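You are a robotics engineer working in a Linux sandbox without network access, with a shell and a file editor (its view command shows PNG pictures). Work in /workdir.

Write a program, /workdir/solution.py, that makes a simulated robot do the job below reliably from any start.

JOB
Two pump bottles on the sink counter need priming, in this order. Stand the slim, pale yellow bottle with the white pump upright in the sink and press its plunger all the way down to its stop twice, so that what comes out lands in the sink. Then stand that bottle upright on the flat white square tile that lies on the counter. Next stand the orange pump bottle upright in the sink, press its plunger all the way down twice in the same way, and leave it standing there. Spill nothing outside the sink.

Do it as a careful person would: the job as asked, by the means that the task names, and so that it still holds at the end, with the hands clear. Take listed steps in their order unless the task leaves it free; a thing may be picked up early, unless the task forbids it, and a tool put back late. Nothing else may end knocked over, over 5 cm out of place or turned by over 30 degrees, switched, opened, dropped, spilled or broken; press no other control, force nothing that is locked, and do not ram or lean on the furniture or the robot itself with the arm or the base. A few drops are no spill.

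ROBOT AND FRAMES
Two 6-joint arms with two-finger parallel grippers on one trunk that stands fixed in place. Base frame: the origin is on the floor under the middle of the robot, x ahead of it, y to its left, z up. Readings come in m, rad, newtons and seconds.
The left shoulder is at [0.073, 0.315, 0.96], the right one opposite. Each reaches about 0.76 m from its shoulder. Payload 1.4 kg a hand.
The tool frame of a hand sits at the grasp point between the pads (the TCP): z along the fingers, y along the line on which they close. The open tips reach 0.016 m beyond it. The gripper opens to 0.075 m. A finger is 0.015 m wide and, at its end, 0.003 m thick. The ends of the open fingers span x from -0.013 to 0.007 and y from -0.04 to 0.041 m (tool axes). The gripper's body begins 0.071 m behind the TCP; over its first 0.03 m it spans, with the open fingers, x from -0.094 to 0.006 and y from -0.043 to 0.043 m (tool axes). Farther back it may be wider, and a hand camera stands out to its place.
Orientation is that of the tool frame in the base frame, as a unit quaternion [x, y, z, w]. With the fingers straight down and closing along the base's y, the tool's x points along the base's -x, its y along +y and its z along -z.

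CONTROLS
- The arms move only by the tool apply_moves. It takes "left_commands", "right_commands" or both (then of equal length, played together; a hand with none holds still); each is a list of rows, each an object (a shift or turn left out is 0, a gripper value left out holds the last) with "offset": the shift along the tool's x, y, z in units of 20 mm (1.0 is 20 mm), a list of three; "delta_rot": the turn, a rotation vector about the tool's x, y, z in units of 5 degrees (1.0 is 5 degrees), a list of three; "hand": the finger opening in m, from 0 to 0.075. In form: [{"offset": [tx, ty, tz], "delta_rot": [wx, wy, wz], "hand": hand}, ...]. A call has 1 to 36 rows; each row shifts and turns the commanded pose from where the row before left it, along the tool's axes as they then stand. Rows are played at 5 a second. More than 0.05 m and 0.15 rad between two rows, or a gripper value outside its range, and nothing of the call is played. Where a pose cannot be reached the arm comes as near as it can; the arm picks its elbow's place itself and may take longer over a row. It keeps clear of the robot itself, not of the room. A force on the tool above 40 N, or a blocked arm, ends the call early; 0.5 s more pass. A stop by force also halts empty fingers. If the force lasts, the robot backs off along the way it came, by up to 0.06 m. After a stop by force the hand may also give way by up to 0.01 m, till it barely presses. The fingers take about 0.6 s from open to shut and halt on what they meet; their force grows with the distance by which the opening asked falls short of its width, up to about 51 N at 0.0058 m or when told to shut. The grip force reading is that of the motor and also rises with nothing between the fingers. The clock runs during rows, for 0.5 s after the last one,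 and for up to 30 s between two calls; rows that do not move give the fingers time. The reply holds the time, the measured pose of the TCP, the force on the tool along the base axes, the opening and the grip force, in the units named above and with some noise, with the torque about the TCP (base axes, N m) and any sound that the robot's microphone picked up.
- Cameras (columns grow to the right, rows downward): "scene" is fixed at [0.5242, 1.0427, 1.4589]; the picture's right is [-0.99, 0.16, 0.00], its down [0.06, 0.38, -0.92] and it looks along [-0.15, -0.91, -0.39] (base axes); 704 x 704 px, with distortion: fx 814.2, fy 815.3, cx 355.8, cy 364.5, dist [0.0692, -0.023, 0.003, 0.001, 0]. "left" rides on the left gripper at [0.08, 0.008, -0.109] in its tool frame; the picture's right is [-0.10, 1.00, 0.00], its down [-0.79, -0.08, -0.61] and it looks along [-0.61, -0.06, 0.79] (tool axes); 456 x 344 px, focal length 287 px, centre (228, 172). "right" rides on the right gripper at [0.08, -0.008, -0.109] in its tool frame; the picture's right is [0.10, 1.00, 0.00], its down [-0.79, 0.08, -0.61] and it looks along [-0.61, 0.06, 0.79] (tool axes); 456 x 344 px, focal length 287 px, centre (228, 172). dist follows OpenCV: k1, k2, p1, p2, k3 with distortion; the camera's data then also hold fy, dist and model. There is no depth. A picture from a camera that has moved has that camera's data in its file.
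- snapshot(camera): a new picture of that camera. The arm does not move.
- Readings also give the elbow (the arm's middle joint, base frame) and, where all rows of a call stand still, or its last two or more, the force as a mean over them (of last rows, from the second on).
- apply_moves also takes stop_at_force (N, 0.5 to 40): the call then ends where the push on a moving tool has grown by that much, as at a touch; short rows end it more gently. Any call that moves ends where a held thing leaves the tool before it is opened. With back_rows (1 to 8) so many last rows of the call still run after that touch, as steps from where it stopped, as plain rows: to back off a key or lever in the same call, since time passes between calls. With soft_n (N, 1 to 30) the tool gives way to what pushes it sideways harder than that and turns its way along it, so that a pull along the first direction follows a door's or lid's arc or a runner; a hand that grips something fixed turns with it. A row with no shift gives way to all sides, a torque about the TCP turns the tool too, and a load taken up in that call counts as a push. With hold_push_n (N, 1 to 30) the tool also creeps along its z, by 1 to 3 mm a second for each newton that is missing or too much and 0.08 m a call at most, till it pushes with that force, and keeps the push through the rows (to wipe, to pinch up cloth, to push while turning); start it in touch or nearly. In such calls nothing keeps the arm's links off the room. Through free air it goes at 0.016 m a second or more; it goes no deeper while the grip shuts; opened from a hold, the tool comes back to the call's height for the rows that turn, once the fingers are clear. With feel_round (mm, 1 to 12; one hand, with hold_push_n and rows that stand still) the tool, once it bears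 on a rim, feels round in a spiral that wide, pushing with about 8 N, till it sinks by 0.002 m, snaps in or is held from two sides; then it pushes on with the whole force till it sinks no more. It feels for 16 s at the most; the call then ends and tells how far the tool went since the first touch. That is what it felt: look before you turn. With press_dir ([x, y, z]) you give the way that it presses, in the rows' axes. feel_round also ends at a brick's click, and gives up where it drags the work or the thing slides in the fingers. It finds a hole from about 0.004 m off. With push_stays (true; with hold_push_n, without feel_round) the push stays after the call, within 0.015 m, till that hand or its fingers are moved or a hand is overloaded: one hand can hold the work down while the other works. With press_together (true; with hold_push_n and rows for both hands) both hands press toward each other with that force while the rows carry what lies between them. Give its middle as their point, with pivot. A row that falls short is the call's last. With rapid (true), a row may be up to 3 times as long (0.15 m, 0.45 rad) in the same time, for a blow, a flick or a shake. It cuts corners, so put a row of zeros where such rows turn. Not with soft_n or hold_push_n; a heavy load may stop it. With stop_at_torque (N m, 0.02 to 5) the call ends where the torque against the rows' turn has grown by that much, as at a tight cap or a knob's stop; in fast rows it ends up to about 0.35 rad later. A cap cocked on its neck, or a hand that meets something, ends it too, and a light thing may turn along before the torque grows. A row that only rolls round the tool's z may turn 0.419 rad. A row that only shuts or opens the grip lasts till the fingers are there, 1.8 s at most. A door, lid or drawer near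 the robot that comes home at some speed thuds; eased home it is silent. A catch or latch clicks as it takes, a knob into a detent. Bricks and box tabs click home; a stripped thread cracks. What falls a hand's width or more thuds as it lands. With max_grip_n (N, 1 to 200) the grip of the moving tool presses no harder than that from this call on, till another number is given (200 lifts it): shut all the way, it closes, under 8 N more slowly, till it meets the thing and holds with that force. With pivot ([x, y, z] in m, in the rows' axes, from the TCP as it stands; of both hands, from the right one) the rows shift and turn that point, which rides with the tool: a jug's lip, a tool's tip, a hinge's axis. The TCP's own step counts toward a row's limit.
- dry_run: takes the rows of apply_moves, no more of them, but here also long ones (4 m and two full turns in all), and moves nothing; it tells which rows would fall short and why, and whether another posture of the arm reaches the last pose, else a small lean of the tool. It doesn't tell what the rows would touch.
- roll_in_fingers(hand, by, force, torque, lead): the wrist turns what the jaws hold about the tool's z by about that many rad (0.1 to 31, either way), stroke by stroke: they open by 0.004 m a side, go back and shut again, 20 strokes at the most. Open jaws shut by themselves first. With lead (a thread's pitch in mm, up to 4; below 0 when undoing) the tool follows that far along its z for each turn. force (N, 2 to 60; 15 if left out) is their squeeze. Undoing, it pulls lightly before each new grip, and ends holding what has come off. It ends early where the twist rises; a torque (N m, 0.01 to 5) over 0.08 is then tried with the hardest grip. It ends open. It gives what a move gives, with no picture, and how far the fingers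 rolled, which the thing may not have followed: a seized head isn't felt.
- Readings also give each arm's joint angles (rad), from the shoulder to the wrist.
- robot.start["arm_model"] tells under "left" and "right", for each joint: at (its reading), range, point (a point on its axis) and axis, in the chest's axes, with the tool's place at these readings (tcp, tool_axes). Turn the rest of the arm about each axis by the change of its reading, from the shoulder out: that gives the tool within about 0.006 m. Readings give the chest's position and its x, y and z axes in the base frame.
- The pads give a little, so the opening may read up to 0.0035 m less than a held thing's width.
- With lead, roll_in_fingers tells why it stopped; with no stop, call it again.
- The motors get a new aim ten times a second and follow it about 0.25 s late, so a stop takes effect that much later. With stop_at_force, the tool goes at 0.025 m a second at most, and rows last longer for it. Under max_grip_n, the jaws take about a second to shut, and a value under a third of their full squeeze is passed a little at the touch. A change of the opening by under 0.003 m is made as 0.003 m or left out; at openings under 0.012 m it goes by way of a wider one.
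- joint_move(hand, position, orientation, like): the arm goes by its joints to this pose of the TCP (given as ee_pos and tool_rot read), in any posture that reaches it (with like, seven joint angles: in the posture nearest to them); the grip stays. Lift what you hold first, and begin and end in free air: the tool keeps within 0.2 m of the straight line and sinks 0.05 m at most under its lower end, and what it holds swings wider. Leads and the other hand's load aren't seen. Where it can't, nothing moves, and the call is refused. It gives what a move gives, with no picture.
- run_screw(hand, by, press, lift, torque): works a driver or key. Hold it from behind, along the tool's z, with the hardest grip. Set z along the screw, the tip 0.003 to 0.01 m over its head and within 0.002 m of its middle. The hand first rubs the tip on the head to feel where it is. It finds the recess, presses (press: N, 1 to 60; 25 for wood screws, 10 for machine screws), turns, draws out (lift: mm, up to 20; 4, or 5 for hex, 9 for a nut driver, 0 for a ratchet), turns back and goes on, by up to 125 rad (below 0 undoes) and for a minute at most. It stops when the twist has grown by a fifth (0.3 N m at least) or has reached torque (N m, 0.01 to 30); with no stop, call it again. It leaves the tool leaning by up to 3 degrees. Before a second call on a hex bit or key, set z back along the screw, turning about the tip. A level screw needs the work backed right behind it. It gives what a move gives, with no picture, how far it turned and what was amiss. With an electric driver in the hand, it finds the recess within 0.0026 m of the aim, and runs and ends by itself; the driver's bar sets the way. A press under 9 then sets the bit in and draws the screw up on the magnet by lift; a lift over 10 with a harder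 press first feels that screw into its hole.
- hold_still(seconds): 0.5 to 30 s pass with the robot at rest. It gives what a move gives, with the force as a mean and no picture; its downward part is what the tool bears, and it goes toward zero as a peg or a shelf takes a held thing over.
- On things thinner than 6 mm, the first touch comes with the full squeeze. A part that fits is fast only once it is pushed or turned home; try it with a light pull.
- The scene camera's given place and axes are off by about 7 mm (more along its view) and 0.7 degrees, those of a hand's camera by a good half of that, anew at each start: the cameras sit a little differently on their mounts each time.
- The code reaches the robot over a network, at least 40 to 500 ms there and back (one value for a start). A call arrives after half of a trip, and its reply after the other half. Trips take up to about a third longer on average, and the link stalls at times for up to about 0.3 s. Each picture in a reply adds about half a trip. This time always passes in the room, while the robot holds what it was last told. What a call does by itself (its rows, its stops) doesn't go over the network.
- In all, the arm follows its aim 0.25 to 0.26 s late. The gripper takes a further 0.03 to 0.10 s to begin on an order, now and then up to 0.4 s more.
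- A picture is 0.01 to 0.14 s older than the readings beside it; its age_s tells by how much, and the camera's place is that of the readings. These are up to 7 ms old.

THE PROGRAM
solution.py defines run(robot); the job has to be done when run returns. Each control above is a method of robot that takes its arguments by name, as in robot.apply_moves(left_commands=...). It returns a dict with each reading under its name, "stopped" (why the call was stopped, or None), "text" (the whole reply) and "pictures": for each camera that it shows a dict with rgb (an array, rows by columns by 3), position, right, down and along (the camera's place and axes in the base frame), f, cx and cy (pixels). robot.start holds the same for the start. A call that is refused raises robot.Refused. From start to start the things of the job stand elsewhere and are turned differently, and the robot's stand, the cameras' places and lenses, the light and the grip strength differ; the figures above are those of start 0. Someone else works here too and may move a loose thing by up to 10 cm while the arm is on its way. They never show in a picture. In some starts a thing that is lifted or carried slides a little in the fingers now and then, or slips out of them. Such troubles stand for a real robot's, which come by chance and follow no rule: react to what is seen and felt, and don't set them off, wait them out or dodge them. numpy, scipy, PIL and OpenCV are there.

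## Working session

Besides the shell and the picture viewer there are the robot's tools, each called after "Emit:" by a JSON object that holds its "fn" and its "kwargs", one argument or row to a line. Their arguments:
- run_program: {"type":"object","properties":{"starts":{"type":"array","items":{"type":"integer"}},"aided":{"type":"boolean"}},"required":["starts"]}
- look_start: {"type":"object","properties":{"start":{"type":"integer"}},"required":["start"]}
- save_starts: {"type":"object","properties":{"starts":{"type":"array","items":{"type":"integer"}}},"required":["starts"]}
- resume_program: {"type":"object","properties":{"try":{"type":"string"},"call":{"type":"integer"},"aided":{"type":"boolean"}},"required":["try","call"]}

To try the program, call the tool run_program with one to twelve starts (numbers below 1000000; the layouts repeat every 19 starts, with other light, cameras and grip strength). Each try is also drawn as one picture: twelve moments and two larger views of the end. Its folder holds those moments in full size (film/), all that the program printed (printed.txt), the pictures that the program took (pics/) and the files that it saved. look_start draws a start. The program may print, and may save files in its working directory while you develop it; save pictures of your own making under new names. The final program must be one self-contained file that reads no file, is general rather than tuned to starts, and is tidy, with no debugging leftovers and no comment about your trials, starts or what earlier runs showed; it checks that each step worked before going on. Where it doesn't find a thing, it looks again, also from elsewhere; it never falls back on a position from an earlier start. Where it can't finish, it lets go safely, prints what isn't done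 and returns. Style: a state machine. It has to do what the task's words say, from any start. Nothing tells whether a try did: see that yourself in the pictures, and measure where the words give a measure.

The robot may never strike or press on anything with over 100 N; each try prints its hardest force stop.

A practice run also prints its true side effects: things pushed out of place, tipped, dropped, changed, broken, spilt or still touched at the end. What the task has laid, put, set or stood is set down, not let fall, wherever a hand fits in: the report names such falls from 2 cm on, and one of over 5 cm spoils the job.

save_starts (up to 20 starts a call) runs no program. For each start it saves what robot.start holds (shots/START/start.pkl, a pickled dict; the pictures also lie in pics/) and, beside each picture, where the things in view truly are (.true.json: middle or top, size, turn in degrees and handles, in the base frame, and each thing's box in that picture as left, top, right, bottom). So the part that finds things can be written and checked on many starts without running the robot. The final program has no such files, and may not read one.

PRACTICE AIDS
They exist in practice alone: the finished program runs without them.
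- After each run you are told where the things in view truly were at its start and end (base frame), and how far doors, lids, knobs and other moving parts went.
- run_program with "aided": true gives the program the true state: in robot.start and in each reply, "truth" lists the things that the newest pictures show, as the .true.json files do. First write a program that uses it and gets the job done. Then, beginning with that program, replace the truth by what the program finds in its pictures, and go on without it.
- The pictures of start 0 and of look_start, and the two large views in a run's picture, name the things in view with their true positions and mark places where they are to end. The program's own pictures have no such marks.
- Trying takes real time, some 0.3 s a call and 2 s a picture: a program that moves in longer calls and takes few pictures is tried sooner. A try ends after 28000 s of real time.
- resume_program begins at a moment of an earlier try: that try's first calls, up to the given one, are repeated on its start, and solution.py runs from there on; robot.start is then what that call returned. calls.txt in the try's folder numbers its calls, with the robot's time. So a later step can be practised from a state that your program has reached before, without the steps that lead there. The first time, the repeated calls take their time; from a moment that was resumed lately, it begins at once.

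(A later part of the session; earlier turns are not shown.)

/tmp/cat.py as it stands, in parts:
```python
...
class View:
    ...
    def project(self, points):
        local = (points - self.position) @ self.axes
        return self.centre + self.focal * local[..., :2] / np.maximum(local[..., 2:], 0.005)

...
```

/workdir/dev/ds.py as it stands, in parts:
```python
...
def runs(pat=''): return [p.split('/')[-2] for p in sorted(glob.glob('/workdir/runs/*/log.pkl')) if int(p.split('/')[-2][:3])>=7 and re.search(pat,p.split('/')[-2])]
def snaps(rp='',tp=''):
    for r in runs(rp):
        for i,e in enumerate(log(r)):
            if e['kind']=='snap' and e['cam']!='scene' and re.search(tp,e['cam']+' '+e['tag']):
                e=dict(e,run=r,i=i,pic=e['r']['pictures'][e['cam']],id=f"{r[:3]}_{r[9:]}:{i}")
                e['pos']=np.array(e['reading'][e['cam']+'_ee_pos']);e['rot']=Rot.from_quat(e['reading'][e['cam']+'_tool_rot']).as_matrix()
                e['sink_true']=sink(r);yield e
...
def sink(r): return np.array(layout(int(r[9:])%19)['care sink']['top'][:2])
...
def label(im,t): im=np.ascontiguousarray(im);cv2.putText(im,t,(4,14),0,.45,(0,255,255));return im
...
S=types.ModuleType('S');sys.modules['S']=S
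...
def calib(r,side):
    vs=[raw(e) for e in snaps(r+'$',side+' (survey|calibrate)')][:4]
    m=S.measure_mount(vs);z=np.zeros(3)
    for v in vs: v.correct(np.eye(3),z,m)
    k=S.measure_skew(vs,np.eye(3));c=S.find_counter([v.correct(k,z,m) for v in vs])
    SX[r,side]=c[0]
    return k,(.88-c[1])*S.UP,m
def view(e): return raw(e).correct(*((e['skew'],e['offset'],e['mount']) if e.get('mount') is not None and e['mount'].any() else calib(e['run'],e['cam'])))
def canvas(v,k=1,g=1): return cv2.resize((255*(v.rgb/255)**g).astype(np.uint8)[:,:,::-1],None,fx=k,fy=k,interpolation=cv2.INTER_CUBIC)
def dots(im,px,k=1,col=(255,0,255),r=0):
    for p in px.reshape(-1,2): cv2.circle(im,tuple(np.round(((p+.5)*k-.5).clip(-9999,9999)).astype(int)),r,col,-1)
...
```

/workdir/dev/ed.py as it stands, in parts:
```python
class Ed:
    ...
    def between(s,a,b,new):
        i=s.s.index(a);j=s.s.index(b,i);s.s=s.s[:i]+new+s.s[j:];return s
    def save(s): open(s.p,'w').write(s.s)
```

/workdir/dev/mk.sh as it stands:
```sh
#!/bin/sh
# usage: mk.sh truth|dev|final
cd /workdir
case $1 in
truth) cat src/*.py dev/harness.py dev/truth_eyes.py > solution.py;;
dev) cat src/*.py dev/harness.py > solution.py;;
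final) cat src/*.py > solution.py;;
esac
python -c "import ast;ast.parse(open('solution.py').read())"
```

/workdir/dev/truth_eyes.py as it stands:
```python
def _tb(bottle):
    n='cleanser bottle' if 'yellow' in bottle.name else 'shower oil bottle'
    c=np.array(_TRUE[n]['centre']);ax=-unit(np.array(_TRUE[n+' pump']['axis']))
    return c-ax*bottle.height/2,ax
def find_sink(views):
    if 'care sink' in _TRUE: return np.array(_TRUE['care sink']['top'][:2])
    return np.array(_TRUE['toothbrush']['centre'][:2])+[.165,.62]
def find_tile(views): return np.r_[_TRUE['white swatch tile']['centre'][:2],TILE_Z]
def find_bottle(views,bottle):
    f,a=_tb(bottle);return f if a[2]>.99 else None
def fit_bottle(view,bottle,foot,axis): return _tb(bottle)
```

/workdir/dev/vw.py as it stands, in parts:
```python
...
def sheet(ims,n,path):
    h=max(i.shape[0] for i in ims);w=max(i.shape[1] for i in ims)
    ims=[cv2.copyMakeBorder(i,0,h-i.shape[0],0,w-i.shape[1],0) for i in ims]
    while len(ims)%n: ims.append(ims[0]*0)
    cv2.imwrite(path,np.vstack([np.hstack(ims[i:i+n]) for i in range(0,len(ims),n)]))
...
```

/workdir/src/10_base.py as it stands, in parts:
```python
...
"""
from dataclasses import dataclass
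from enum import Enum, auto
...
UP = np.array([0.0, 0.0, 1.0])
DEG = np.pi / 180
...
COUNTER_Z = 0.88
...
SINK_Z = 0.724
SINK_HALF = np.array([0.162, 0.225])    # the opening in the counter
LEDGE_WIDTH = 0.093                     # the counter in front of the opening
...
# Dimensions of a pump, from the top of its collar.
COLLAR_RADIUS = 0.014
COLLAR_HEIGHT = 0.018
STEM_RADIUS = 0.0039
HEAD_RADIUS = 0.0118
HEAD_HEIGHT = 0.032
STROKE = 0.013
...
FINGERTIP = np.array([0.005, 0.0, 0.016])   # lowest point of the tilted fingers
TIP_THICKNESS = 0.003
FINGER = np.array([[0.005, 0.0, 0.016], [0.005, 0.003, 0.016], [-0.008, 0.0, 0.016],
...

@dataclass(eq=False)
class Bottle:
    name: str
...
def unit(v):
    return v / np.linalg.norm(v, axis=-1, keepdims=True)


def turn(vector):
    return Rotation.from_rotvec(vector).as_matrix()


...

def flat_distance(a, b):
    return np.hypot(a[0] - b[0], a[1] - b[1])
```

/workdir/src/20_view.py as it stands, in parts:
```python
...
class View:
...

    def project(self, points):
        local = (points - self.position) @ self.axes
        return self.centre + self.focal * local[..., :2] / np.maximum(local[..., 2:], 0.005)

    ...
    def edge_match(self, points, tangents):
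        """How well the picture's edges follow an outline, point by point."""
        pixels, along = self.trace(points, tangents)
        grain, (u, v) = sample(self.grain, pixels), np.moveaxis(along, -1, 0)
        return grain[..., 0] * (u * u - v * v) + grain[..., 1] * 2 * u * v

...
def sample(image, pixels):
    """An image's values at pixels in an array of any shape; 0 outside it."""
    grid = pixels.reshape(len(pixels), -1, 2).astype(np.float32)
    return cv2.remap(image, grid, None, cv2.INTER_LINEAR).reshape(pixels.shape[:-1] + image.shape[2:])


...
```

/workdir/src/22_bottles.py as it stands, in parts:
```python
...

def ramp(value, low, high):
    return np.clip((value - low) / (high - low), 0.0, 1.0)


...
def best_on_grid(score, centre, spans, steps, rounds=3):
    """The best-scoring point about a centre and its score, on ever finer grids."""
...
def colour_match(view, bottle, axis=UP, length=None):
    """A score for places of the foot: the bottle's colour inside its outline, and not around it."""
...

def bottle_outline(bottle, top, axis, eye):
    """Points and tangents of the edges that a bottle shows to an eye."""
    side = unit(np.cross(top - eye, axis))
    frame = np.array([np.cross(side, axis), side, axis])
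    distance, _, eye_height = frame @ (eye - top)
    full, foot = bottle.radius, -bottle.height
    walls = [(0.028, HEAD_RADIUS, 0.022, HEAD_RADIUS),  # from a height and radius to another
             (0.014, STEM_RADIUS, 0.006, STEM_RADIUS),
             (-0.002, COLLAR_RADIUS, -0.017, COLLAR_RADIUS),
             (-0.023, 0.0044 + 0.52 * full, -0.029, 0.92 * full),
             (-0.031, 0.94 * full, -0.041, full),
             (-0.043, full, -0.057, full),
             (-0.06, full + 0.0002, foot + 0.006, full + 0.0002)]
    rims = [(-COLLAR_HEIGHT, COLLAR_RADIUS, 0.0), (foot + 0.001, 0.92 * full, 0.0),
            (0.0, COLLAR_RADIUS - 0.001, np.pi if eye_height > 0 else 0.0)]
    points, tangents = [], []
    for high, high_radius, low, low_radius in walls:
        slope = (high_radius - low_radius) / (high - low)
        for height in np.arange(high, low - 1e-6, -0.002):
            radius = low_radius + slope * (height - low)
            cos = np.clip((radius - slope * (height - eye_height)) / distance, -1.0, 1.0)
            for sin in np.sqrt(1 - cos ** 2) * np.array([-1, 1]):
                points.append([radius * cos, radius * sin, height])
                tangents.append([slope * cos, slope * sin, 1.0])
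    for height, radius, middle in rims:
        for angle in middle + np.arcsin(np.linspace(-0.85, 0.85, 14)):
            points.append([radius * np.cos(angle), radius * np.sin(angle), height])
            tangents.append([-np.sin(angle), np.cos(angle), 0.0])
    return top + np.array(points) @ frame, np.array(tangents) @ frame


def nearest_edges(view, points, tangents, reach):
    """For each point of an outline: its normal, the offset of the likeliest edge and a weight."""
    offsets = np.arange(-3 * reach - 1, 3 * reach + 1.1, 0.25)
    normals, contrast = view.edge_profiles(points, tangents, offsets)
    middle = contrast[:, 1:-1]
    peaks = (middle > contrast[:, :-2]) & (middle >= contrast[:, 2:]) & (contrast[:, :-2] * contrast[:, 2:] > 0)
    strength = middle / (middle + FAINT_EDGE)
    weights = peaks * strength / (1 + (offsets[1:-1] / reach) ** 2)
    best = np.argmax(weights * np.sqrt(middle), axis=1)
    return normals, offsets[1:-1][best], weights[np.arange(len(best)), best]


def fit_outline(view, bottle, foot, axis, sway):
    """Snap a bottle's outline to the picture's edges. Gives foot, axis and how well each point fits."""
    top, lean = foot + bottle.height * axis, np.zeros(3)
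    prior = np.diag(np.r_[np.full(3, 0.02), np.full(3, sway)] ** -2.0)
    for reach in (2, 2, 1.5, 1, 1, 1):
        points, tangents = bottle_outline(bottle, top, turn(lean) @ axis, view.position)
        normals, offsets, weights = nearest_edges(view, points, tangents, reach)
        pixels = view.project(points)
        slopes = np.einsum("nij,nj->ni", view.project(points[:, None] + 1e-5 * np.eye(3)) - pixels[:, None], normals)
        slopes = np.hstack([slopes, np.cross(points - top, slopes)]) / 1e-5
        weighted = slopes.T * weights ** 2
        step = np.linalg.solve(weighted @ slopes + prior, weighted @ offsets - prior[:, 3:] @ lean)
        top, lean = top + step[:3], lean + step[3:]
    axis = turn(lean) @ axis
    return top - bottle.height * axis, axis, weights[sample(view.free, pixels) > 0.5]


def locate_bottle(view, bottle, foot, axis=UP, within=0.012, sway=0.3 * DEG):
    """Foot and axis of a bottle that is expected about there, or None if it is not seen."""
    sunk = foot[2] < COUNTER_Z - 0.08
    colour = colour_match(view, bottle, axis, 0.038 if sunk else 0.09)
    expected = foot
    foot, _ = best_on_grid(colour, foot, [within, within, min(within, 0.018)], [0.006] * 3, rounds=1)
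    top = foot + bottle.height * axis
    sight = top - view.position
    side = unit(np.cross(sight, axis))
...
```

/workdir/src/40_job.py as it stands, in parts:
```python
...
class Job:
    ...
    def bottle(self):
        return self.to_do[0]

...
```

```bash
cd /workdir && for r in 008_start24 008_start19; do python dev/lg.py $r 'pump' | cut -d' ' -f1,4- | sed 's/pump.press.push.move//' | head -17; done; python - <<'E'
import sys;sys.path.insert(0,'/workdir/dev')
from ds import *
ims=[]
for e in snaps('008','pump'):
    if 'sight' in e['tag']: continue
    v=view(e);im=canvas(v,3,.6);u=int(v.project(v.tcp+v.tool@S.FINGERTIP)[0]*3);w=int(v.project(v.tcp+v.tool@S.FINGERTIP)[1]*3)
    ims.append(label(im[w-300:w+90,u-130:u+130][::-1,::-1],e['id']+' L%.0f'%e['load']))
sheet(ims[:21],7,'v/a.png')
E
```

```text
36 pump/move p[582 65 963] e[-0 4 2] r[0.1 -0.5 0.1] L0.0 w75.0 | foot[588 58 724] ax[-0 -0] col-tcp[6 -7 -71] pump-0.0
37 pump/grip p[582 64 963] e[-0 4 2] r[0.1 -0.5 0.1] L0.0 w0.0 | foot[588 58 724] ax[-0 -0] col-tcp[6 -6 -72] pump-0.0
38 pump/move p[582 63 959] e[-0 2 7] r[0.1 -0.7 0.1] L0.0 w0.0 | foot[588 58 724] ax[-0 -0] col-tcp[6 -5 -68] pump-0.0
39 pump/settle p[582 61 952] e[-1 1 0] r[-0.1 0.0 -0.1] L0.0 w0.0 | foot[588 58 724] ax[-0 -0] col-tcp[6 -3 -61] pump-0.0
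41  p[580 61 941] e[-2 1 -4] r[-0.1 0.8 -0.1] L-1.0 w0.0 | foot[588 58 724] ax[-0 -0] col-tcp[8 -3 -50] pump-0.0 Fz3.0
43  p[583 60 940] e[1 -1 -2] r[-0.1 -0.1 0.0] L-3.0 w0.0 | foot[588 58 724] ax[1 -1] col-tcp[8 -4 -48] pump0.9 Fz5.4
44  p[582 61 935] e[0 0 -5] r[-0.1 0.4 0.0] L-6.0 w0.0 | foot[588 59 724] ax[1 -1] col-tcp[8 -4 -43] pump4.7 Fz5.1
45  p[582 61 931] e[-1 0 -4] r[-0.1 0.4 0.1] L-9.0 w0.0 | foot[588 59 724] ax[1 -1] col-tcp[8 -4 -39] pump7.8 Fz10.6
46  p[582 61 927] e[-0 0 -4] r[-0.3 0.3 0.1] L-12.0 w0.0 | foot[588 58 724] ax[1 -1] col-tcp[10 -5 -36] pump10.3 Fz11.1
47  p[581 61 923] e[-1 -0 -4] r[-0.1 0.4 0.1] L-15.0 w0.0 | foot[588 58 724] ax[1 -1] col-tcp[10 -4 -32] pump12.9 Fz14.1
48  p[583 61 920] e[1 0 -3] r[-0.2 -0.1 0.1] L-19.0 w0.0 | foot[589 59 724] ax[1 -1] col-tcp[9 -6 -29] pump13.0 Fz18.2
50  p[587 60 915] e[5 -1 -5] r[-0.4 -0.6 0.0] L-23.0 w0.0 | foot[589 58 724] ax[1 -1] col-tcp[4 -4 -24] pump13.0 Fz20.3
51  p[586 59 911] e[4 -2 -5] r[-0.3 -1.3 0.1] L-27.0 w0.0 | foot[589 58 724] ax[-0 -0] col-tcp[3 -1 -20] pump13.0 Fz25.6
52  p[556 78 841] e[-26 17 -69] r[-1.0 9.7 -1.3] L-31.0 w0.0 | foot[594 30 741] ax[-11 51] col-tcp[5 101 -30] pump-0.0 Fz17.3
54  p[571 73 845] e[-11 12 4] r[-0.7 4.6 -0.7] L-23.2 w0.0 | foot[606 11 743] ax[-15 55] col-tcp[-10 98 -102] pump-0.0 Fz3.8 stopped:stopped in row 19 (left hand): the arm was blocked (hand on something outside); the commanded pose is now the measured one stops so far:1 stopped in row 19 (left hand):the arm was blocked (hand on something outside); the commanded pose is now the measured one
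35 pump/move p[586 267 953] e[-1 -0 -8] r[0.1 0.3 0.0] L0.0 w74.6 | foot[593 267 724] ax[-0 -0] col-tcp[7 -0 -62] pump-0.0
36 pump/settle p[587 267 960] e[0 -0 -1] r[0.1 0.3 0.0] L0.0 w74.6 | foot[593 267 724] ax[-0 -0] col-tcp[6 -0 -68] pump-0.0
37 pump/grip p[586 268 961] e[-0 0 0] r[0.1 0.3 -0.1] L0.0 w0.0 | foot[593 267 724] ax[-0 -0] col-tcp[7 -1 -70] pump-0.0
38 pump/move p[587 267 958] e[0 -0 7] r[0.2 0.1 -0.0] L0.0 w0.0 | foot[593 267 724] ax[-0 -0] col-tcp[6 0 -67] pump-0.0
39 pump/settle p[586 267 952] e[-0 0 0] r[0.1 0.2 0.0] L0.0 w0.0 | foot[593 267 724] ax[-0 -0] col-tcp[7 -0 -61] pump-0.0
41  p[585 268 945] e[-2 1 0] r[-0.0 0.5 -0.1] L-1.0 w0.0 | foot[593 267 724] ax[-0 -0] col-tcp[8 -2 -53] pump-0.0 Fz1.2
43  p[584 267 942] e[-3 -0 -3] r[-0.2 0.6 0.0] L-3.0 w0.0 | foot[593 267 724] ax[1 -0] col-tcp[11 -0 -50] pump0.4 Fz3.9
44  p[583 268 938] e[-4 1 -4] r[-0.1 0.8 0.1] L-6.0 w0.0 | foot[593 267 724] ax[-0 -0] col-tcp[10 -1 -46] pump3.3 Fz5.3
45  p[583 268 935] e[-4 1 -3] r[-0.1 1.4 -0.0] L-9.0 w0.0 | foot[593 267 724] ax[-0 -0] col-tcp[10 -1 -44] pump5.6 Fz7.0
46  p[584 268 931] e[-3 0 -4] r[-0.2 1.2 -0.0] L-12.0 w0.0 | foot[593 267 724] ax[1 -0] col-tcp[11 -1 -39] pump8.8 Fz12.2
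47  p[586 268 928] e[-0 1 -3] r[-0.2 0.4 0.1] L-15.0 w0.0 | foot[593 267 724] ax[2 -0] col-tcp[12 -1 -36] pump11.2 Fz15.0
48  p[589 268 924] e[2 0 -4] r[-0.2 -0.3 0.1] L-19.0 w0.0 | foot[594 267 724] ax[3 -0] col-tcp[13 -1 -32] pump13.0 Fz17.9
50  p[589 267 919] e[2 -0 -5] r[-0.2 -0.1 0.1] L-23.0 w0.0 | foot[594 267 724] ax[2 -0] col-tcp[12 0 -27] pump13.0 Fz20.6
51  p[587 267 914] e[0 0 -4] r[-0.2 0.1 0.1] L-27.0 w0.0 | foot[594 267 724] ax[1 -0] col-tcp[11 -0 -23] pump13.0 Fz25.9
52  p[592 266 912] e[5 -1 -2] r[-0.1 -1.7 0.1] L-31.0 w0.0 | foot[594 267 724] ax[-0 -0] col-tcp[2 1 -21] pump13.0 Fz28.2
54  p[580 266 864] e[-6 -1 -48] r[0.1 3.5 0.2] L-23.2 w0.0 | foot[642 272 735] ax[-33 1] col-tcp[-35 10 6] pump-0.0 Fz0.8 stopped:stopped in row 3 (left hand): the force on the tool passed its limit at 121 N (the readings are from after the stop); the commanded pose is now the measured one stops so far:1, the hardest at 121 N stopped in row 3 (left hand):the force on the tool passed its limit at 121 N (the readings are from after the stop); the commanded pose is now the measured one
```

View /workdir/v/a.png

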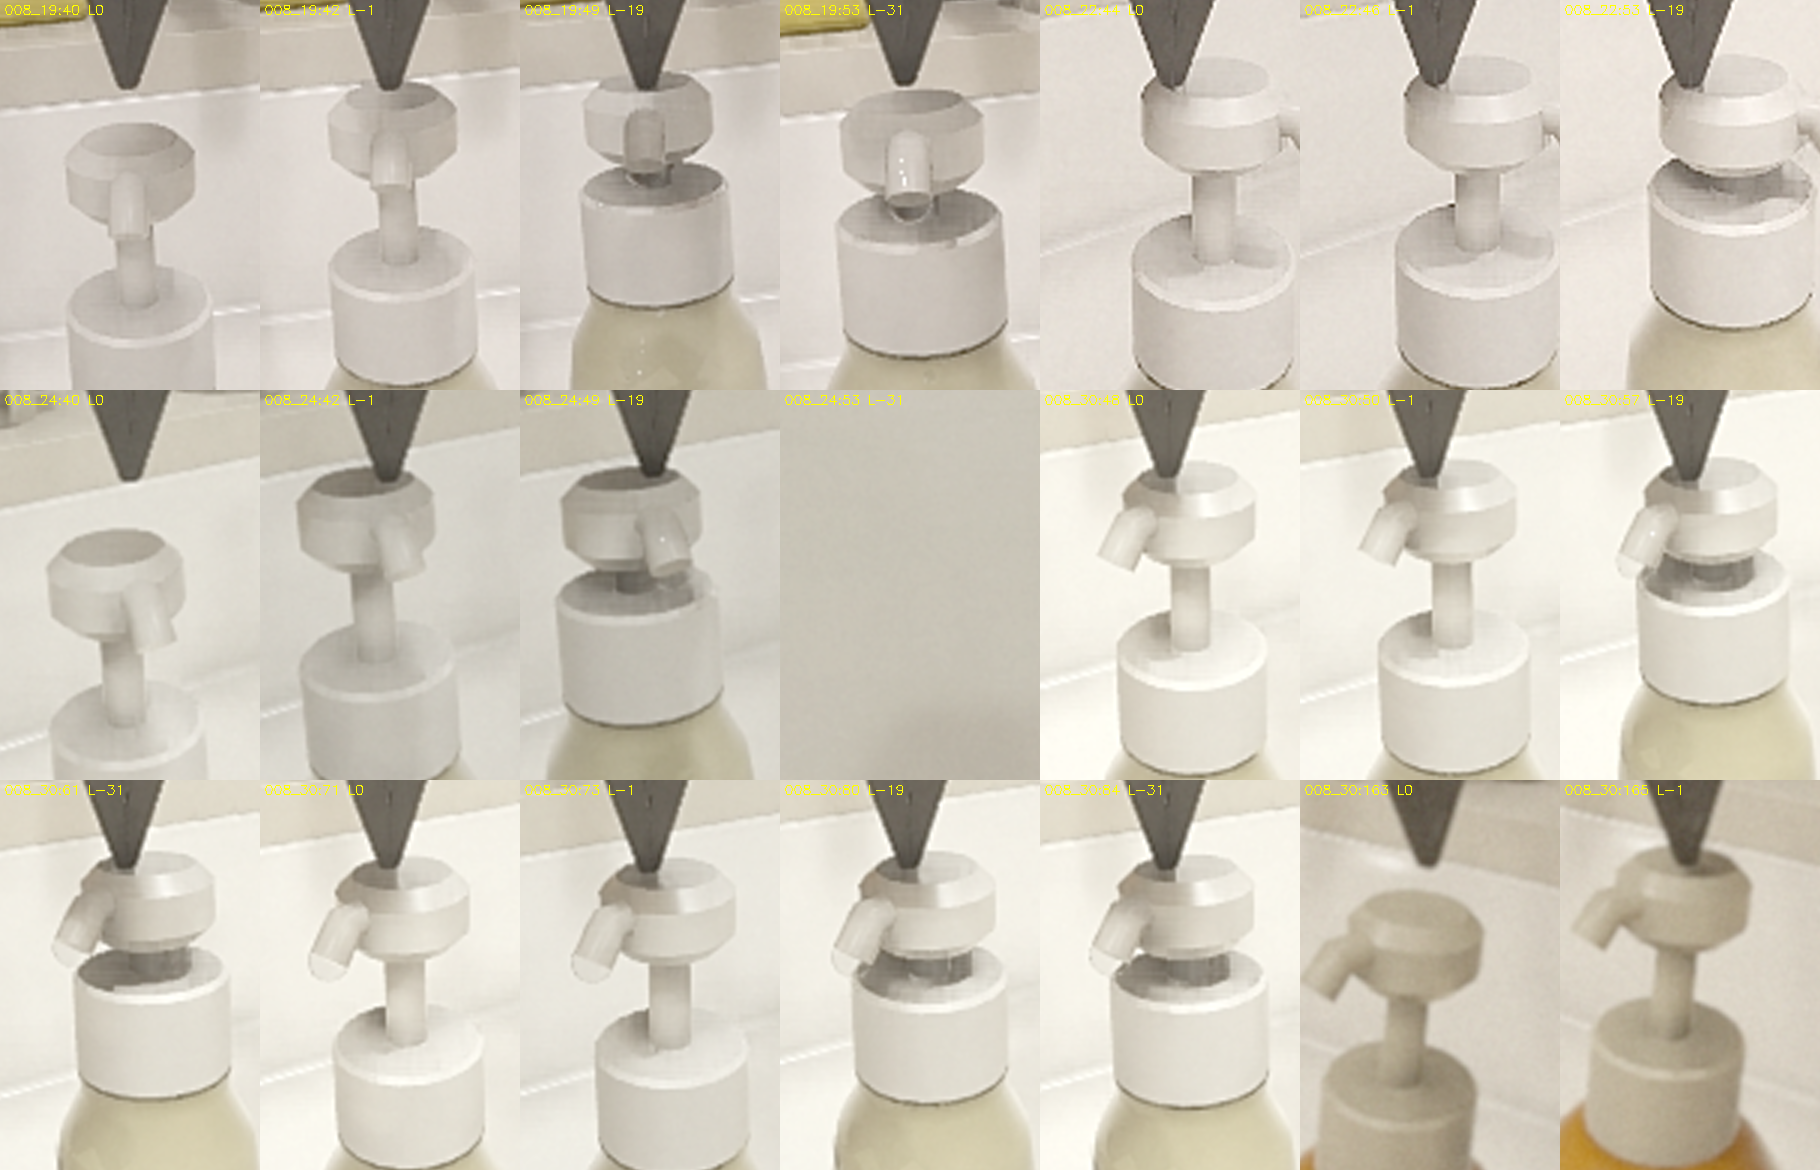

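```bash
cd /workdir && python - <<'E'
import sys;sys.path.insert(0,'/workdir/dev');from ed import Ed
e=Ed('src/22_bottles.py')
e.between("def bottle_outline","    points, tangents = [], []",'''def body_shape(bottle):
    """Walls, each from a height and radius to another, and rims, each a height, radius and side."""
    full, foot = bottle.radius, -bottle.height
    return ([(-0.002, COLLAR_RADIUS, -0.017, COLLAR_RADIUS), (-0.023, 0.003 + 0.6 * full, -0.029, 0.92 * full),
             (-0.031, 0.94 * full, -0.041, full), (-0.043, full, foot + 0.006, full + 0.0003)],
            [(0.0, COLLAR_RADIUS - 0.001, SKYLINE), (-COLLAR_HEIGHT, COLLAR_RADIUS, NEAR),
             (foot + 0.001, 0.92 * full, NEAR)])


def outline(shape, top, axis, eye):
    """Points and tangents of the edges that a round shape shows to an eye."""
    walls, rims = shape
    side = unit(np.cross(top - eye, axis))
    frame = np.array([np.cross(side, axis), side, axis])
    distance, _, eye_height = frame @ (eye - top)
''').sub('''    for height, radius, middle in rims:
''','''    for height, radius, shown in rims:
        middle = np.pi if shown == SKYLINE and eye_height > height else 0.0
''').sub("def nearest_edges",'''def bottle_outline(bottle, top, axis, eye, pressed):
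    shapes = [body_shape(bottle)] if pressed else [body_shape(bottle), STEM_SHAPE, HEAD_SHAPE]
    return map(np.vstack, zip(*(outline(shape, top, axis, eye) for shape in shapes)))


def nearest_edges''').sub("def fit_outline(view, bottle, foot, axis, sway)","def fit_outline(view, bottle, foot, axis, sway, pressed)"
).sub("turn(lean) @ axis, view.position)","turn(lean) @ axis, view.position, pressed)")
i=e.s.index("def locate_bottle");e.s=e.s[:i]+'''def locate_bottle(view, bottle, foot, axis=UP, within=0.018, sway=0.3 * DEG, pressed=False):
    """A sighting of a bottle that is expected about there, or None."""
    colour = colour_match(view, bottle, axis, 0.045 if is_sunk(foot) else 0.09)
    expected = foot
    foot, _ = best_on_grid(colour, foot, [within, within, 0.018], [0.006] * 3, rounds=1)
    top = foot + bottle.height * axis
    sight = top - view.position
    side = unit(np.cross(sight, axis))
    pixel = np.linalg.norm(sight) / view.focal
    shifts = np.array([sight, pixel * side, pixel * unit(np.cross(side, sight))])
    points, tangents = bottle_outline(bottle, top, axis, view.position, pressed)
    seen = sample(view.free, view.project(points)) > 0.5
    points, tangents = points[seen], tangents[seen]
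    leaning = np.outer((points - top) @ axis, side)
    if len(points) < 40:
        return None

    def score(moves):
        shift = moves[:, :3] @ shifts
        edges = view.edge_match(points + shift[:, None] + moves[:, 3:, None] * leaning, tangents)
        surprise = ((foot + shift - expected) @ unit(sight) / within) ** 2
        return edges.mean(axis=1) + 0.2 * colour(foot + shift) - 0.03 * surprise

    move, _ = best_on_grid(score, np.zeros(4), [0.21, 10, 10, 3 * sway], [0.035, 2, 2, 2 * DEG], rounds=2)
    top, axis = top + move[:3] @ shifts, unit(axis + move[3] * side)
    foot, axis, edges = fit_outline(view, bottle, top - bottle.height * axis, axis, sway, pressed)
    hue = colour_match(view, bottle, axis, 0.045)(foot[None])[0]
    return Sighting(foot, axis, edges.mean(), hue, len(edges)) if edges.mean() > 0.38 and hue > 0.45 else None


def find_bottle(views, bottle, sink):
    """The best sighting of a bottle that stands anywhere on the counter or in the sink, or None."""
    front = sink[0] - SINK_HALF[0] - LEDGE_WIDTH
    spots = np.dstack(np.meshgrid(front + np.arange(0.0, 0.42, 0.014), np.arange(-0.75, 0.75, 0.007), COUNTER_Z))
    inside = np.all(np.abs(spots[..., :2] - sink) < SINK_HALF - 0.015, axis=-1)
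    searches = [(view, spots[~inside], None) for view in views]
    searches += [(view.into(sink), spots[inside] + (SINK_Z - COUNTER_Z) * UP, 0.045) for view in views]
    sightings = []
    for view, feet, length in searches:
        scores = colour_match(view, bottle, UP, length)(feet)
        for _ in range(2):
            foot = feet[np.argmax(scores)]
            seen = locate_bottle(view, bottle, foot) if scores.max() > 0.3 else None
            if seen and seen.is_sure() and abs(seen.foot[2] - foot[2]) < 0.025:
                sightings.append(seen)
            scores[np.linalg.norm(feet - foot, axis=1) < 0.06] = 0.0
    return max(sightings, key=lambda seen: seen.edges * seen.hue * seen.extent, default=None)


def plunger_travel(view, bottle, seen):
    """How far the pump's head is pushed down."""
    points, tangents = outline(HEAD_SHAPE, seen.foot + bottle.height * seen.axis, seen.axis, view.position)
    travels = np.arange(-0.001, STROKE + 0.0015, 0.0001)
    return travels[np.argmax(view.edge_match(points - travels[:, None, None] * seen.axis, tangents).mean(axis=1))]


'''
e.between("@dataclass\nclass Sighting","def ramp",'''NEAR, SKYLINE = "near", "skyline"
STEM_SHAPE = [(0.014, STEM_RADIUS, 0.006, STEM_RADIUS)], []
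HEAD_SHAPE = ([(0.0312, 0.0095, 0.0288, 0.0114), (0.0272, HEAD_RADIUS, 0.0228, HEAD_RADIUS)],
              [(HEAD_HEIGHT, 0.0089, SKYLINE), (0.0218, HEAD_RADIUS, NEAR)])


@dataclass
class Sighting:
    foot: np.ndarray
    axis: np.ndarray
    edges: float    # how well the outline fits, from 0 to 1
    hue: float      # how well the colour fits, from 0 to 1
    extent: int     # points of the outline in view

    def is_sure(self):
        return self.edges > 0.52 and self.hue > 0.6 and self.extent > (85 if is_sunk(self.foot) else 150)


''').save()
Ed('src/10_base.py').sub("def flat_distance","def is_sunk(foot):\n    return foot[2] < COUNTER_Z - 0.08\n\n\ndef flat_distance").sub("from dataclasses","from copy import copy\nfrom dataclasses").save()
Ed('src/20_view.py').sub("    def project(self",'''    def into(self, sink):
        """This view without the part where the ledge hides the inside of the sink."""
        view = copy(self)
        rim = np.array([sink[0] - SINK_HALF[0], 0.0, COUNTER_Z + 0.002]) - self.position
        rays = self.rays(np.dstack(np.indices(self.free.shape)[::-1])) @ self.tool.T
        view.free = self.free * (rays[..., 2] * rim[0] > rays[..., 0] * rim[2])
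        return view

    def project(self''').save()
E
cat > dev/tp.py <<'E'
import sys,time;sys.path.insert(0,'/workdir/dev');from ds import *
ims=[];f=lambda v,k=1000,d=1:'['+' '.join(f'{x*k:5.{d}f}' for x in v)+']'
for e in snaps(sys.argv[1],sys.argv[2]):
    y='yellow' in e['bottle'];b=S.Bottle('b',*((.0185,.173,1.7,S.pale_yellow) if y else (.026,.178,3.3,S.orange)));foot,ax=bottle(e,y);v=view(e).into(e['sink_true'])
    if ax[2]<.9 or v.opening>.01: continue
    s=S.locate_bottle(v,b,foot+[0,0,e['load']*.0005],S.UP,.012,np.radians(1),True)
    if not s: print(e['id'],None);continue
    t=S.plunger_travel(v,b,s);tt=e['truth'][('cleanser' if y else 'shower oil')+' bottle pump']['now'];top=s.foot+b.height*s.axis
    tip=v.tcp+v.tool@S.FINGERTIP;d=S.unit((top-v.position)*[1,1,0]);B=np.array([d,np.cross(S.UP,d),S.UP])
    print(e['id'],f"L{e['load']:3.0f} e{s.edges:.2f} h{s.hue:.2f} n{s.extent} travel {t*1000:.1f} true {tt*1000:.1f} tip-head",f(B@(tip-top-(.032-tt)*s.axis)),'ax',f((B@(s.axis-ax))[:2],57.3))
    im=canvas(v,4,.8);dots(im,v.project(S.outline(S.HEAD_SHAPE,top-t*s.axis,s.axis,v.position)[0]),4,(255,0,255),1);dots(im,v.project(S.outline(S.body_shape(b),top,s.axis,v.position)[0]),4,(0,160,0),1)
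    u,w=(v.project(tip)*4).astype(int);ims.append(label(im[max(w-330,0):w+40,u-130:u+130][::-1,::-1],e['id']))
sheet(ims[-21:],7,'v/a.png')
E
python dev/tp.py '008' pump
```

```text
008_19:40 L  0 e0.66 h0.98 n67 travel 0.3 true -0.0 tip-head [ -7.7  -0.7  11.8] ax [  0.5   0.4]
008_19:42 L -1 e0.68 h0.99 n76 travel 0.7 true -0.0 tip-head [ -9.0   0.2   3.9] ax [  1.2   0.1]
008_19:49 L-19 e0.63 h0.87 n87 travel 12.9 true 13.0 tip-head [ -6.2  -0.5   1.1] ax [ -1.1   0.3]
008_19:53 L-31 e0.67 h0.91 n61 travel 12.7 true 13.0 tip-head [  7.6   0.1   1.1] ax [  0.8   0.2]
008_22:44 L  0 e0.64 h0.92 n67 travel 0.4 true 0.2 tip-head [-10.1   7.1   2.1] ax [  0.4   0.2]
008_22:46 L -1 e0.61 h0.92 n67 travel 2.4 true 2.1 tip-head [ -9.2   7.4   1.1] ax [ -0.1   0.1]
008_22:53 L-19 e0.62 h0.91 n81 travel 13.8 true 13.0 tip-head [ -7.3   6.9   0.2] ax [  0.4   0.8]
008_24:40 L  0 e0.65 h0.91 n58 travel 0.0 true -0.0 tip-head [ -7.6  -3.3  14.5] ax [  0.3   0.3]
008_24:42 L -1 e0.61 h0.97 n69 travel 0.3 true -0.0 tip-head [ -8.2  -4.3   2.5] ax [  0.8   0.4]
008_24:49 L-19 e0.64 h0.91 n73 travel 13.2 true 13.0 tip-head [ -1.0  -2.8  -0.1] ax [ -0.8  -0.1]
008_30:48 L  0 e0.67 h0.98 n76 travel 0.7 true -0.0 tip-head [ -8.2   3.5   2.5] ax [  1.0  -0.0]
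008_30:50 L -1 e0.72 h0.85 n74 travel 0.7 true 0.3 tip-head [ -5.2   3.8   1.2] ax [ -0.9  -0.0]
008_30:57 L-19 e0.65 h0.85 n90 travel 12.4 true 13.0 tip-head [ -5.7   4.0   1.8] ax [  0.9   0.2]
008_30:61 L-31 e0.62 h0.86 n83 travel 13.4 true 13.0 tip-head [ -2.6   3.4   0.1] ax [ -1.4   0.4]
008_30:71 L  0 e0.64 h0.98 n75 travel 0.7 true -0.0 tip-head [ -8.1   2.4   3.2] ax [  0.9   0.6]
008_30:73 L -1 e0.66 h0.97 n74 travel 1.1 true 0.7 tip-head [ -5.4   3.2   2.5] ax [  0.4   0.1]
008_30:80 L-19 e0.66 h0.86 n87 travel 12.8 true 13.0 tip-head [ -2.7   3.4   1.2] ax [  0.8   0.3]
008_30:84 L-31 e0.62 h0.85 n80 travel 12.8 true 13.0 tip-head [ -2.6   3.3   1.7] ax [ -0.0  -0.0]
008_30:163 L  0 e0.74 h0.87 n62 travel -0.3 true -0.0 tip-head [ -6.6  -1.0   9.9] ax [ -0.0  -0.3]
008_30:165 L -1 e0.72 h0.89 n69 travel -0.2 true -0.0 tip-head [ -9.4  -0.4   2.3] ax [  0.3  -0.2]
008_30:172 L-19 e0.67 h0.90 n80 travel 12.7 true 13.0 tip-head [ -8.4  -0.7   2.1] ax [ -0.5   0.7]
008_30:176 L-31 e0.67 h0.91 n69 travel 12.2 true 13.0 tip-head [ -1.4  -1.6   2.0] ax [ -0.2   1.1]
008_30:185 L  0 e0.73 h0.84 n61 travel 0.0 true -0.0 tip-head [ -6.9  -0.2  11.7] ax [ -0.0   0.1]
008_30:187 L -1 e0.69 h0.87 n67 travel -0.3 true 0.3 tip-head [ -7.6   0.8   3.1] ax [ -0.4  -1.4]
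008_30:194 L-19 e0.62 h0.90 n81 travel 12.1 true 13.0 tip-head [ -8.6  -0.8   3.0] ax [ -0.3   1.0]
008_30:198 L-31 e0.67 h0.92 n65 travel 11.9 true 13.0 tip-head [  4.1  -1.1   2.3] ax [  0.7   0.2]
```

View /workdir/v/a.png

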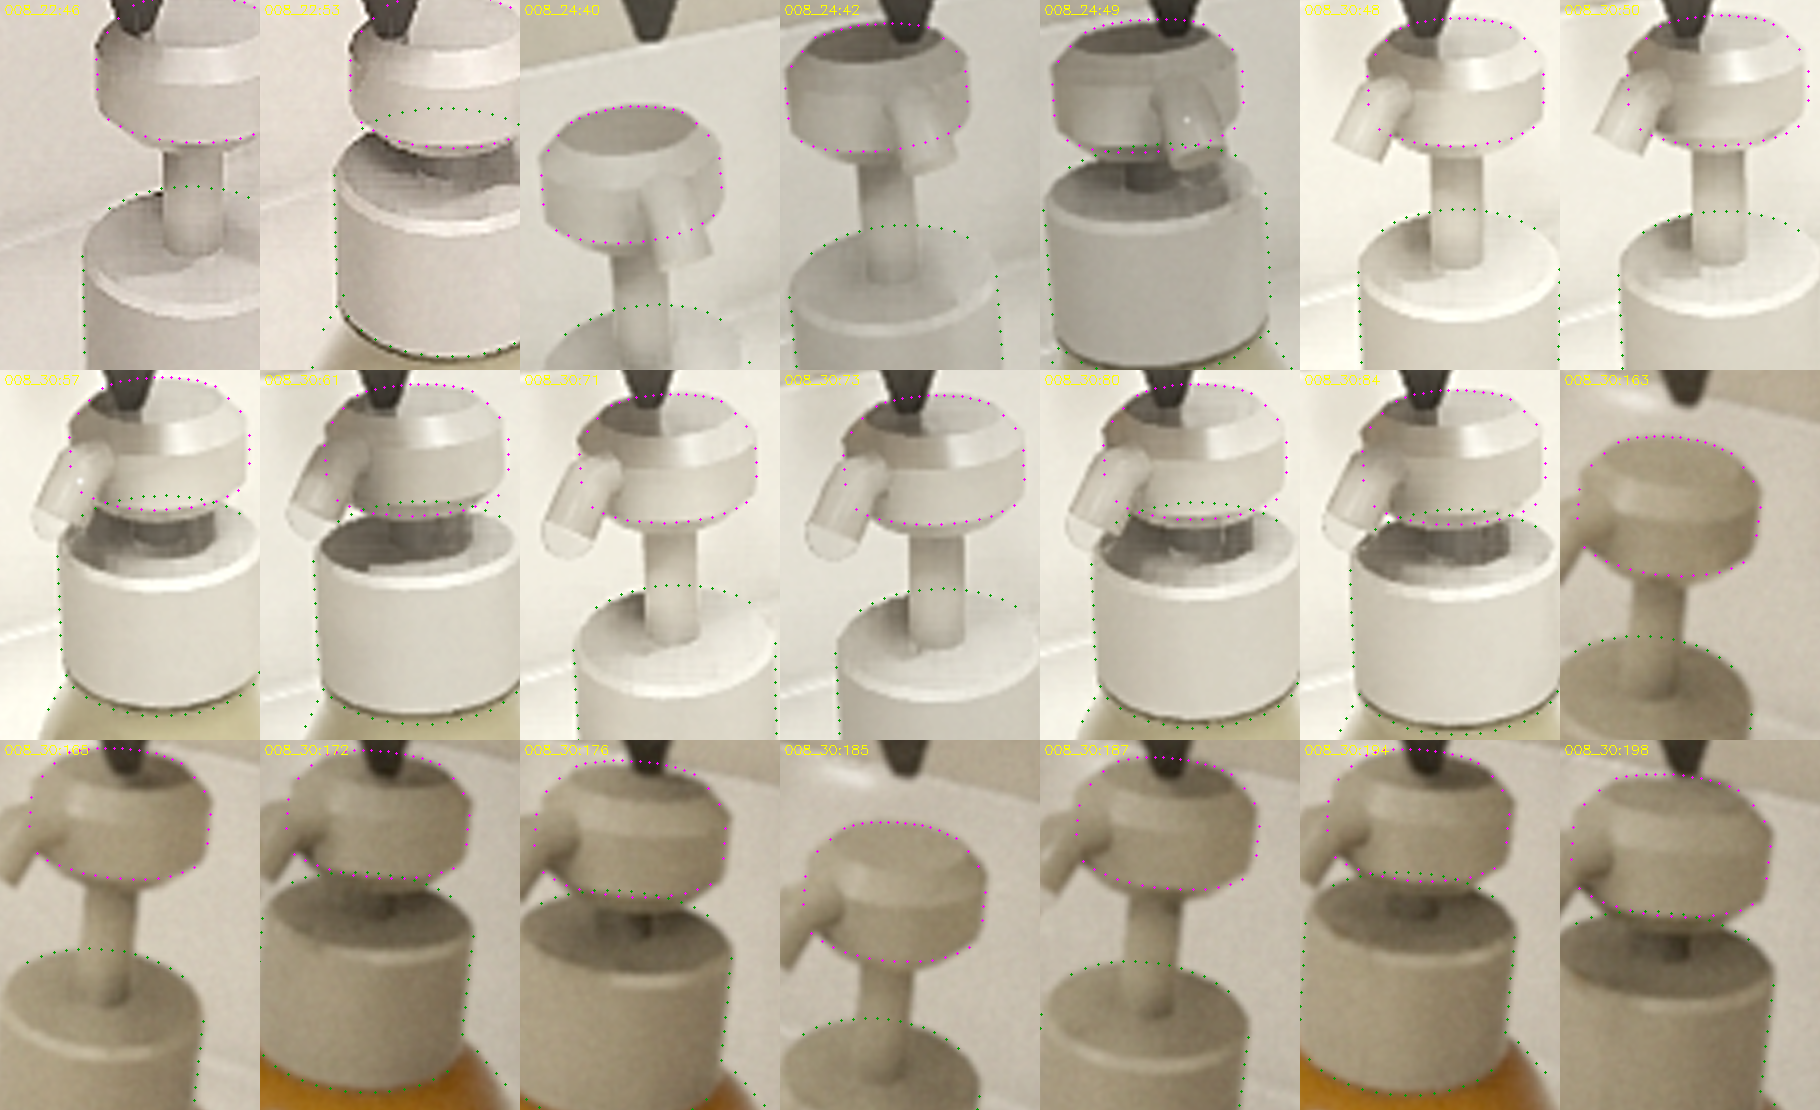

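```bash
cd /workdir && cat > dev/tshape.py <<'E'
import sys,time;sys.path.insert(0,'/workdir/dev');from ds import *
if len(sys.argv)>2:
  M=np.array([calib(r,s)[2] for r in runs('') for s in('left','right')]);print('mount',(M.mean(0)*1000).round(1),(M@[-.51,0,.86]).mean(),(M@[-.51,0,.86]).std()/len(M)**.5)
RES={}
for e in snaps(sys.argv[1],'sight|pump|hold'):
    y='yellow' in e['bottle'];b=S.Bottle('b',*((.0185,.173,1.7,S.pale_yellow) if y else (.026,.178,3.3,S.orange)));foot,ax=bottle(e,y);v=view(e)
    if ax[2]<.99 or e['load']<0: continue
    if S.is_sunk(foot): v=v.into(e['sink_true'])
    s=S.locate_bottle(v,b,foot,ax)
    if not s: print(e['id'],e['tag'],'none');continue
    top=s.foot+s.axis*b.height;T0=foot+ax*b.height;d=S.unit((top-v.position)*[1,1,0]);k=((T0-v.position)@d)/((top-v.position)@d)
    RES.setdefault((y,'depth',int(np.linalg.norm(top-v.position)>.16)),[]).append((top-T0)@d*1000)
    if np.linalg.norm(top-v.position)>.2: continue
    # rectified strip at true depth
    top=v.position+k*(top-v.position)
    P,T=S.bottle_outline(b,top,s.axis,v.position,False);px=v.project(P)
    n,o,w=S.nearest_edges(v,P,T,1.5);h=(P-top)@s.axis;rad=P-top-h[:,None]*s.axis;wall=np.abs(T@s.axis)>.5;out=np.where(wall[:,None],S.unit(rad),s.axis);g=((v.project(P+1e-3*out)-px)*n).sum(1)
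    for hh,ww,oo,gg,wl in zip(h,w,o,g,wall):
        if ww>.25: RES.setdefault((y,'w' if wl else 'rim',round(hh*1000)),[]).append(oo/gg)
for y in(True,False): print(y,*[f'{k[1]}{k[2]}:{np.median(v):.2f}' for k,v in sorted(RES.items()) if k[0]==y and (k[2]>-56 or k[1]=='rim' or k[2]%20==1)])
E
python dev/tshape.py '00[78]' 1
```

```text
mount [-1.8 -0.5  1.6] 0.002345342989450116 0.0009185187802072133
008_24:35 set_down/sight_bottle none
008_30:99 pick/reach_for_collar/sight_bottle none
008_30:107 pick/reach_for_collar/sight_bottle none
True depth0:4.97 depth1:6.02 rim-18:0.46 rim0:-0.21 rim22:-0.44 rim32:-0.47 w-119:-0.83 w-99:-0.17 w-79:-0.36 w-59:-0.22 w-55:-0.34 w-53:-0.56 w-51:-0.56 w-49:-0.54 w-47:-0.54 w-45:-0.49 w-43:-0.55 w-41:-0.48 w-39:-0.32 w-37:-0.23 w-35:-0.21 w-33:-0.21 w-31:-0.23 w-29:-0.25 w-27:-0.24 w-25:-0.42 w-23:-0.35 w-16:-0.54 w-14:-0.56 w-12:-0.54 w-10:-0.53 w-8:-0.47 w-6:-0.52 w-4:-0.48 w-2:-0.49 w6:-0.23 w8:-0.24 w10:-0.30 w12:-0.28 w14:-0.25 w23:-0.31 w25:-0.24 w27:-0.24 w29:-0.57 w31:-0.79
False depth0:3.62 depth1:3.42 rim-18:0.97 rim0:-0.12 rim22:-0.51 rim32:-0.59 w-119:-0.17 w-99:-0.08 w-79:-0.06 w-59:-0.32 w-55:-0.33 w-53:-0.28 w-51:-0.32 w-49:-0.16 w-47:-0.16 w-45:-0.16 w-43:-0.23 w-41:-0.35 w-39:0.06 w-37:0.00 w-35:0.00 w-33:-0.14 w-31:-0.14 w-29:-0.32 w-27:0.00 w-25:0.27 w-23:0.64 w-16:-0.46 w-14:-0.46 w-12:-0.50 w-10:-0.63 w-8:-0.52 w-6:-0.58 w-4:-0.46 w-2:-0.51 w6:-0.06 w8:-0.17 w10:-0.17 w12:-0.16 w14:-0.24 w23:-0.31 w25:-0.32 w27:-0.38 w29:-0.20 w31:-0.46
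```

```bash
cd /workdir && python - <<'E'
import sys;sys.path.insert(0,'/workdir/dev');from ed import Ed
Ed('src/10_base.py').sub("COLLAR_RADIUS = 0.014","COLLAR_RADIUS = 0.0137").sub("COLLAR_HEIGHT = 0.018","COLLAR_HEIGHT = 0.0176").sub("0.0039","0.0038").sub("0.0118","0.0117").sub("TIP_THICKNESS = 0.003","TIP_THICKNESS = 0.0042").save()
Ed('src/22_bottles.py').sub("(0.0312, 0.0095, 0.0288, 0.0114)","(0.0312, 0.009, 0.0288, 0.0112)").sub("full + 0.0003)","full + 0.0002)").sub("0.003 + 0.6 * full","0.001 + 0.71 * full").sub("    return Sighting(foot, axis, edges.mean(), hue, len(edges)) if","    LAST[:] = foot, axis, edges.mean(), hue, len(edges)  #DEV\n    return Sighting(foot, axis, edges.mean(), hue, len(edges)) if").sub('NEAR, SKYLINE =','LAST = []  #DEV\nNEAR, SKYLINE =').save()
E
sed -i 's|^final) .*|final) cat src/*.py \| grep -v "#DEV" > solution.py;;|' dev/mk.sh
cat > dev/tb.py <<'E'
import sys,time;sys.path.insert(0,'/workdir/dev');from ds import *
R=[];rng=np.random.default_rng(0);f=lambda v,k=1000,d=1:'['+' '.join(f'{x*k:5.{d}f}' for x in v)+']'
for e in snaps(sys.argv[1],sys.argv[2]):
    y='yellow' in e['bottle'];b=S.Bottle('b',*((.0185,.173,1.7,S.pale_yellow) if y else (.026,.178,3.3,S.orange)));foot,ax=bottle(e,y);v=view(e)
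    if ax[2]<.9: continue
    if S.is_sunk(foot): v=v.into(e['sink_true'])
    held='hold' in e['tag'] or 'carry' in e['tag'];S.LAST[:]=foot,ax,0,0,0;pr=e['load']<0
    s=S.locate_bottle(v,b,foot+rng.normal(0,.003,3),ax,.018,np.radians(2 if held else .3),pr);F,A,q,sc,n=S.LAST;tp=F+A*b.height
    top=foot+ax*b.height;d=S.unit((top-v.position)*[1,1,0]);B=np.array([d,np.cross(S.UP,d),S.UP])
    t=f"{e['id']} {e['cam'][0]} {e['tag'][-24:]:24} L{e['load']:3.0f} e{q:.2f} h{sc:.2f} n{n} top{f(B@(tp-top))} ax{f((B@(A-ax))[:2],57.3)}"
    im=canvas(v,2,.7);P,T=S.bottle_outline(b,tp,A,v.position,pr);n,o,w=S.nearest_edges(v,P,T,1);px=v.project(P);im[cv2.resize(v.free,None,fx=2,fy=2)<.5]//=2
    dots(im,px[w>.4],2,(0,200,0),1);dots(im,px[w<=.4],2,(0,0,255),1);u=int(np.clip(v.project(tp)[0]*2,135,777))
    R.append((min(q-.38,sc-.45),t,label(im[:520,u-135:u+135][::-1,::-1],e['id']),B@(tp-top),B@(A-ax)))
R.sort(key=lambda x:x[0]);N=int(sys.argv[3]) if len(sys.argv)>3 else 7
for x in R[:N]: print(x[1])
print(len(R),'top',f(np.median([x[3] for x in R],0)),f(np.std([x[3] for x in R],0)),'ax',f(np.median([x[4] for x in R],0),57.3),f(np.std([x[4] for x in R],0),57.3))
sheet([x[2] for x in R[:N]],7,'v/a.png')
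E
python dev/tb.py '00[78]' 'sight|hold'; python dev/tp.py 008 pump | cut -c1-16,33-80 | awk 'NR%2'; python dev/tb.py '00[78]' 'sight|hold' >/dev/null
```

```text
008_24:35 l set_down/sight_bottle    L  0 e0.70 h0.00 n81 top[ -0.2   6.8  -7.2] ax[  0.0  -0.0]
008_30:101 r _for_collar/sight_bottle L  0 e0.56 h0.36 n99 top[  8.1  -2.1  -9.2] ax[ -0.0  -0.7]
008_30:99 r _for_collar/sight_bottle L  0 e0.62 h0.39 n98 top[  0.3  -2.5  -4.8] ax[ -0.0  -0.0]
008_30:107 r _for_collar/sight_bottle L  0 e0.70 h0.39 n94 top[  1.6  -1.9  -5.2] ax[  0.1   0.6]
007_2:28 l pick/check_hold          L  2 e0.59 h0.84 n138 top[  7.1  -1.0  -0.1] ax[  1.7  -0.3]
008_30:110 r pick/check_hold          L  2 e0.60 h0.85 n136 top[  6.0  -1.2  -5.5] ax[  1.9   0.4]
008_30:27 l _for_collar/sight_bottle L  0 e0.61 h0.92 n173 top[  0.5  -4.3   1.5] ax[  0.1   0.2]
45 top [  1.6  -1.9  -0.9] [  2.2   3.2   4.2] ax [  0.1   0.0  -0.0] [  0.9   0.4   0.0]
008_19:40 L  0 eravel 0.8 true -0.0 tip-head [ -2.8  -0.4   9.6]
008_19:49 L-19 eravel 12.9 true 13.0 tip-head [ -1.9  -0.3  -0.3
008_22:44 L  0 eravel 0.6 true 0.2 tip-head [ -5.7   7.0  -0.2] 
008_22:53 L-19 eravel 13.4 true 13.0 tip-head [ -4.5   6.9  -0.7
008_24:42 L -1 eravel 0.6 true -0.0 tip-head [ -3.5  -4.4   0.6]
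008_30:48 L  0 eravel 0.5 true -0.0 tip-head [ -4.0   3.5   0.8]
008_30:57 L-19 eravel 13.4 true 13.0 tip-head [ -2.6   3.9  -0.5
008_30:71 L  0 eravel 0.5 true -0.0 tip-head [ -4.2   2.4   1.8]
008_30:80 L-19 eravel 13.8 true 13.0 tip-head [  0.3   3.3  -0.9
008_30:163 L  0 travel 0.3 true -0.0 tip-head [ -1.8  -1.4   7.5
008_30:172 L-19 travel 12.7 true 13.0 tip-head [ -3.8  -0.6   0.
008_30:185 L  0 travel 0.5 true -0.0 tip-head [ -2.5  -0.2   9.6
008_30:194 L-19 travel 12.5 true 13.0 tip-head [ -3.1  -0.2   0.
```

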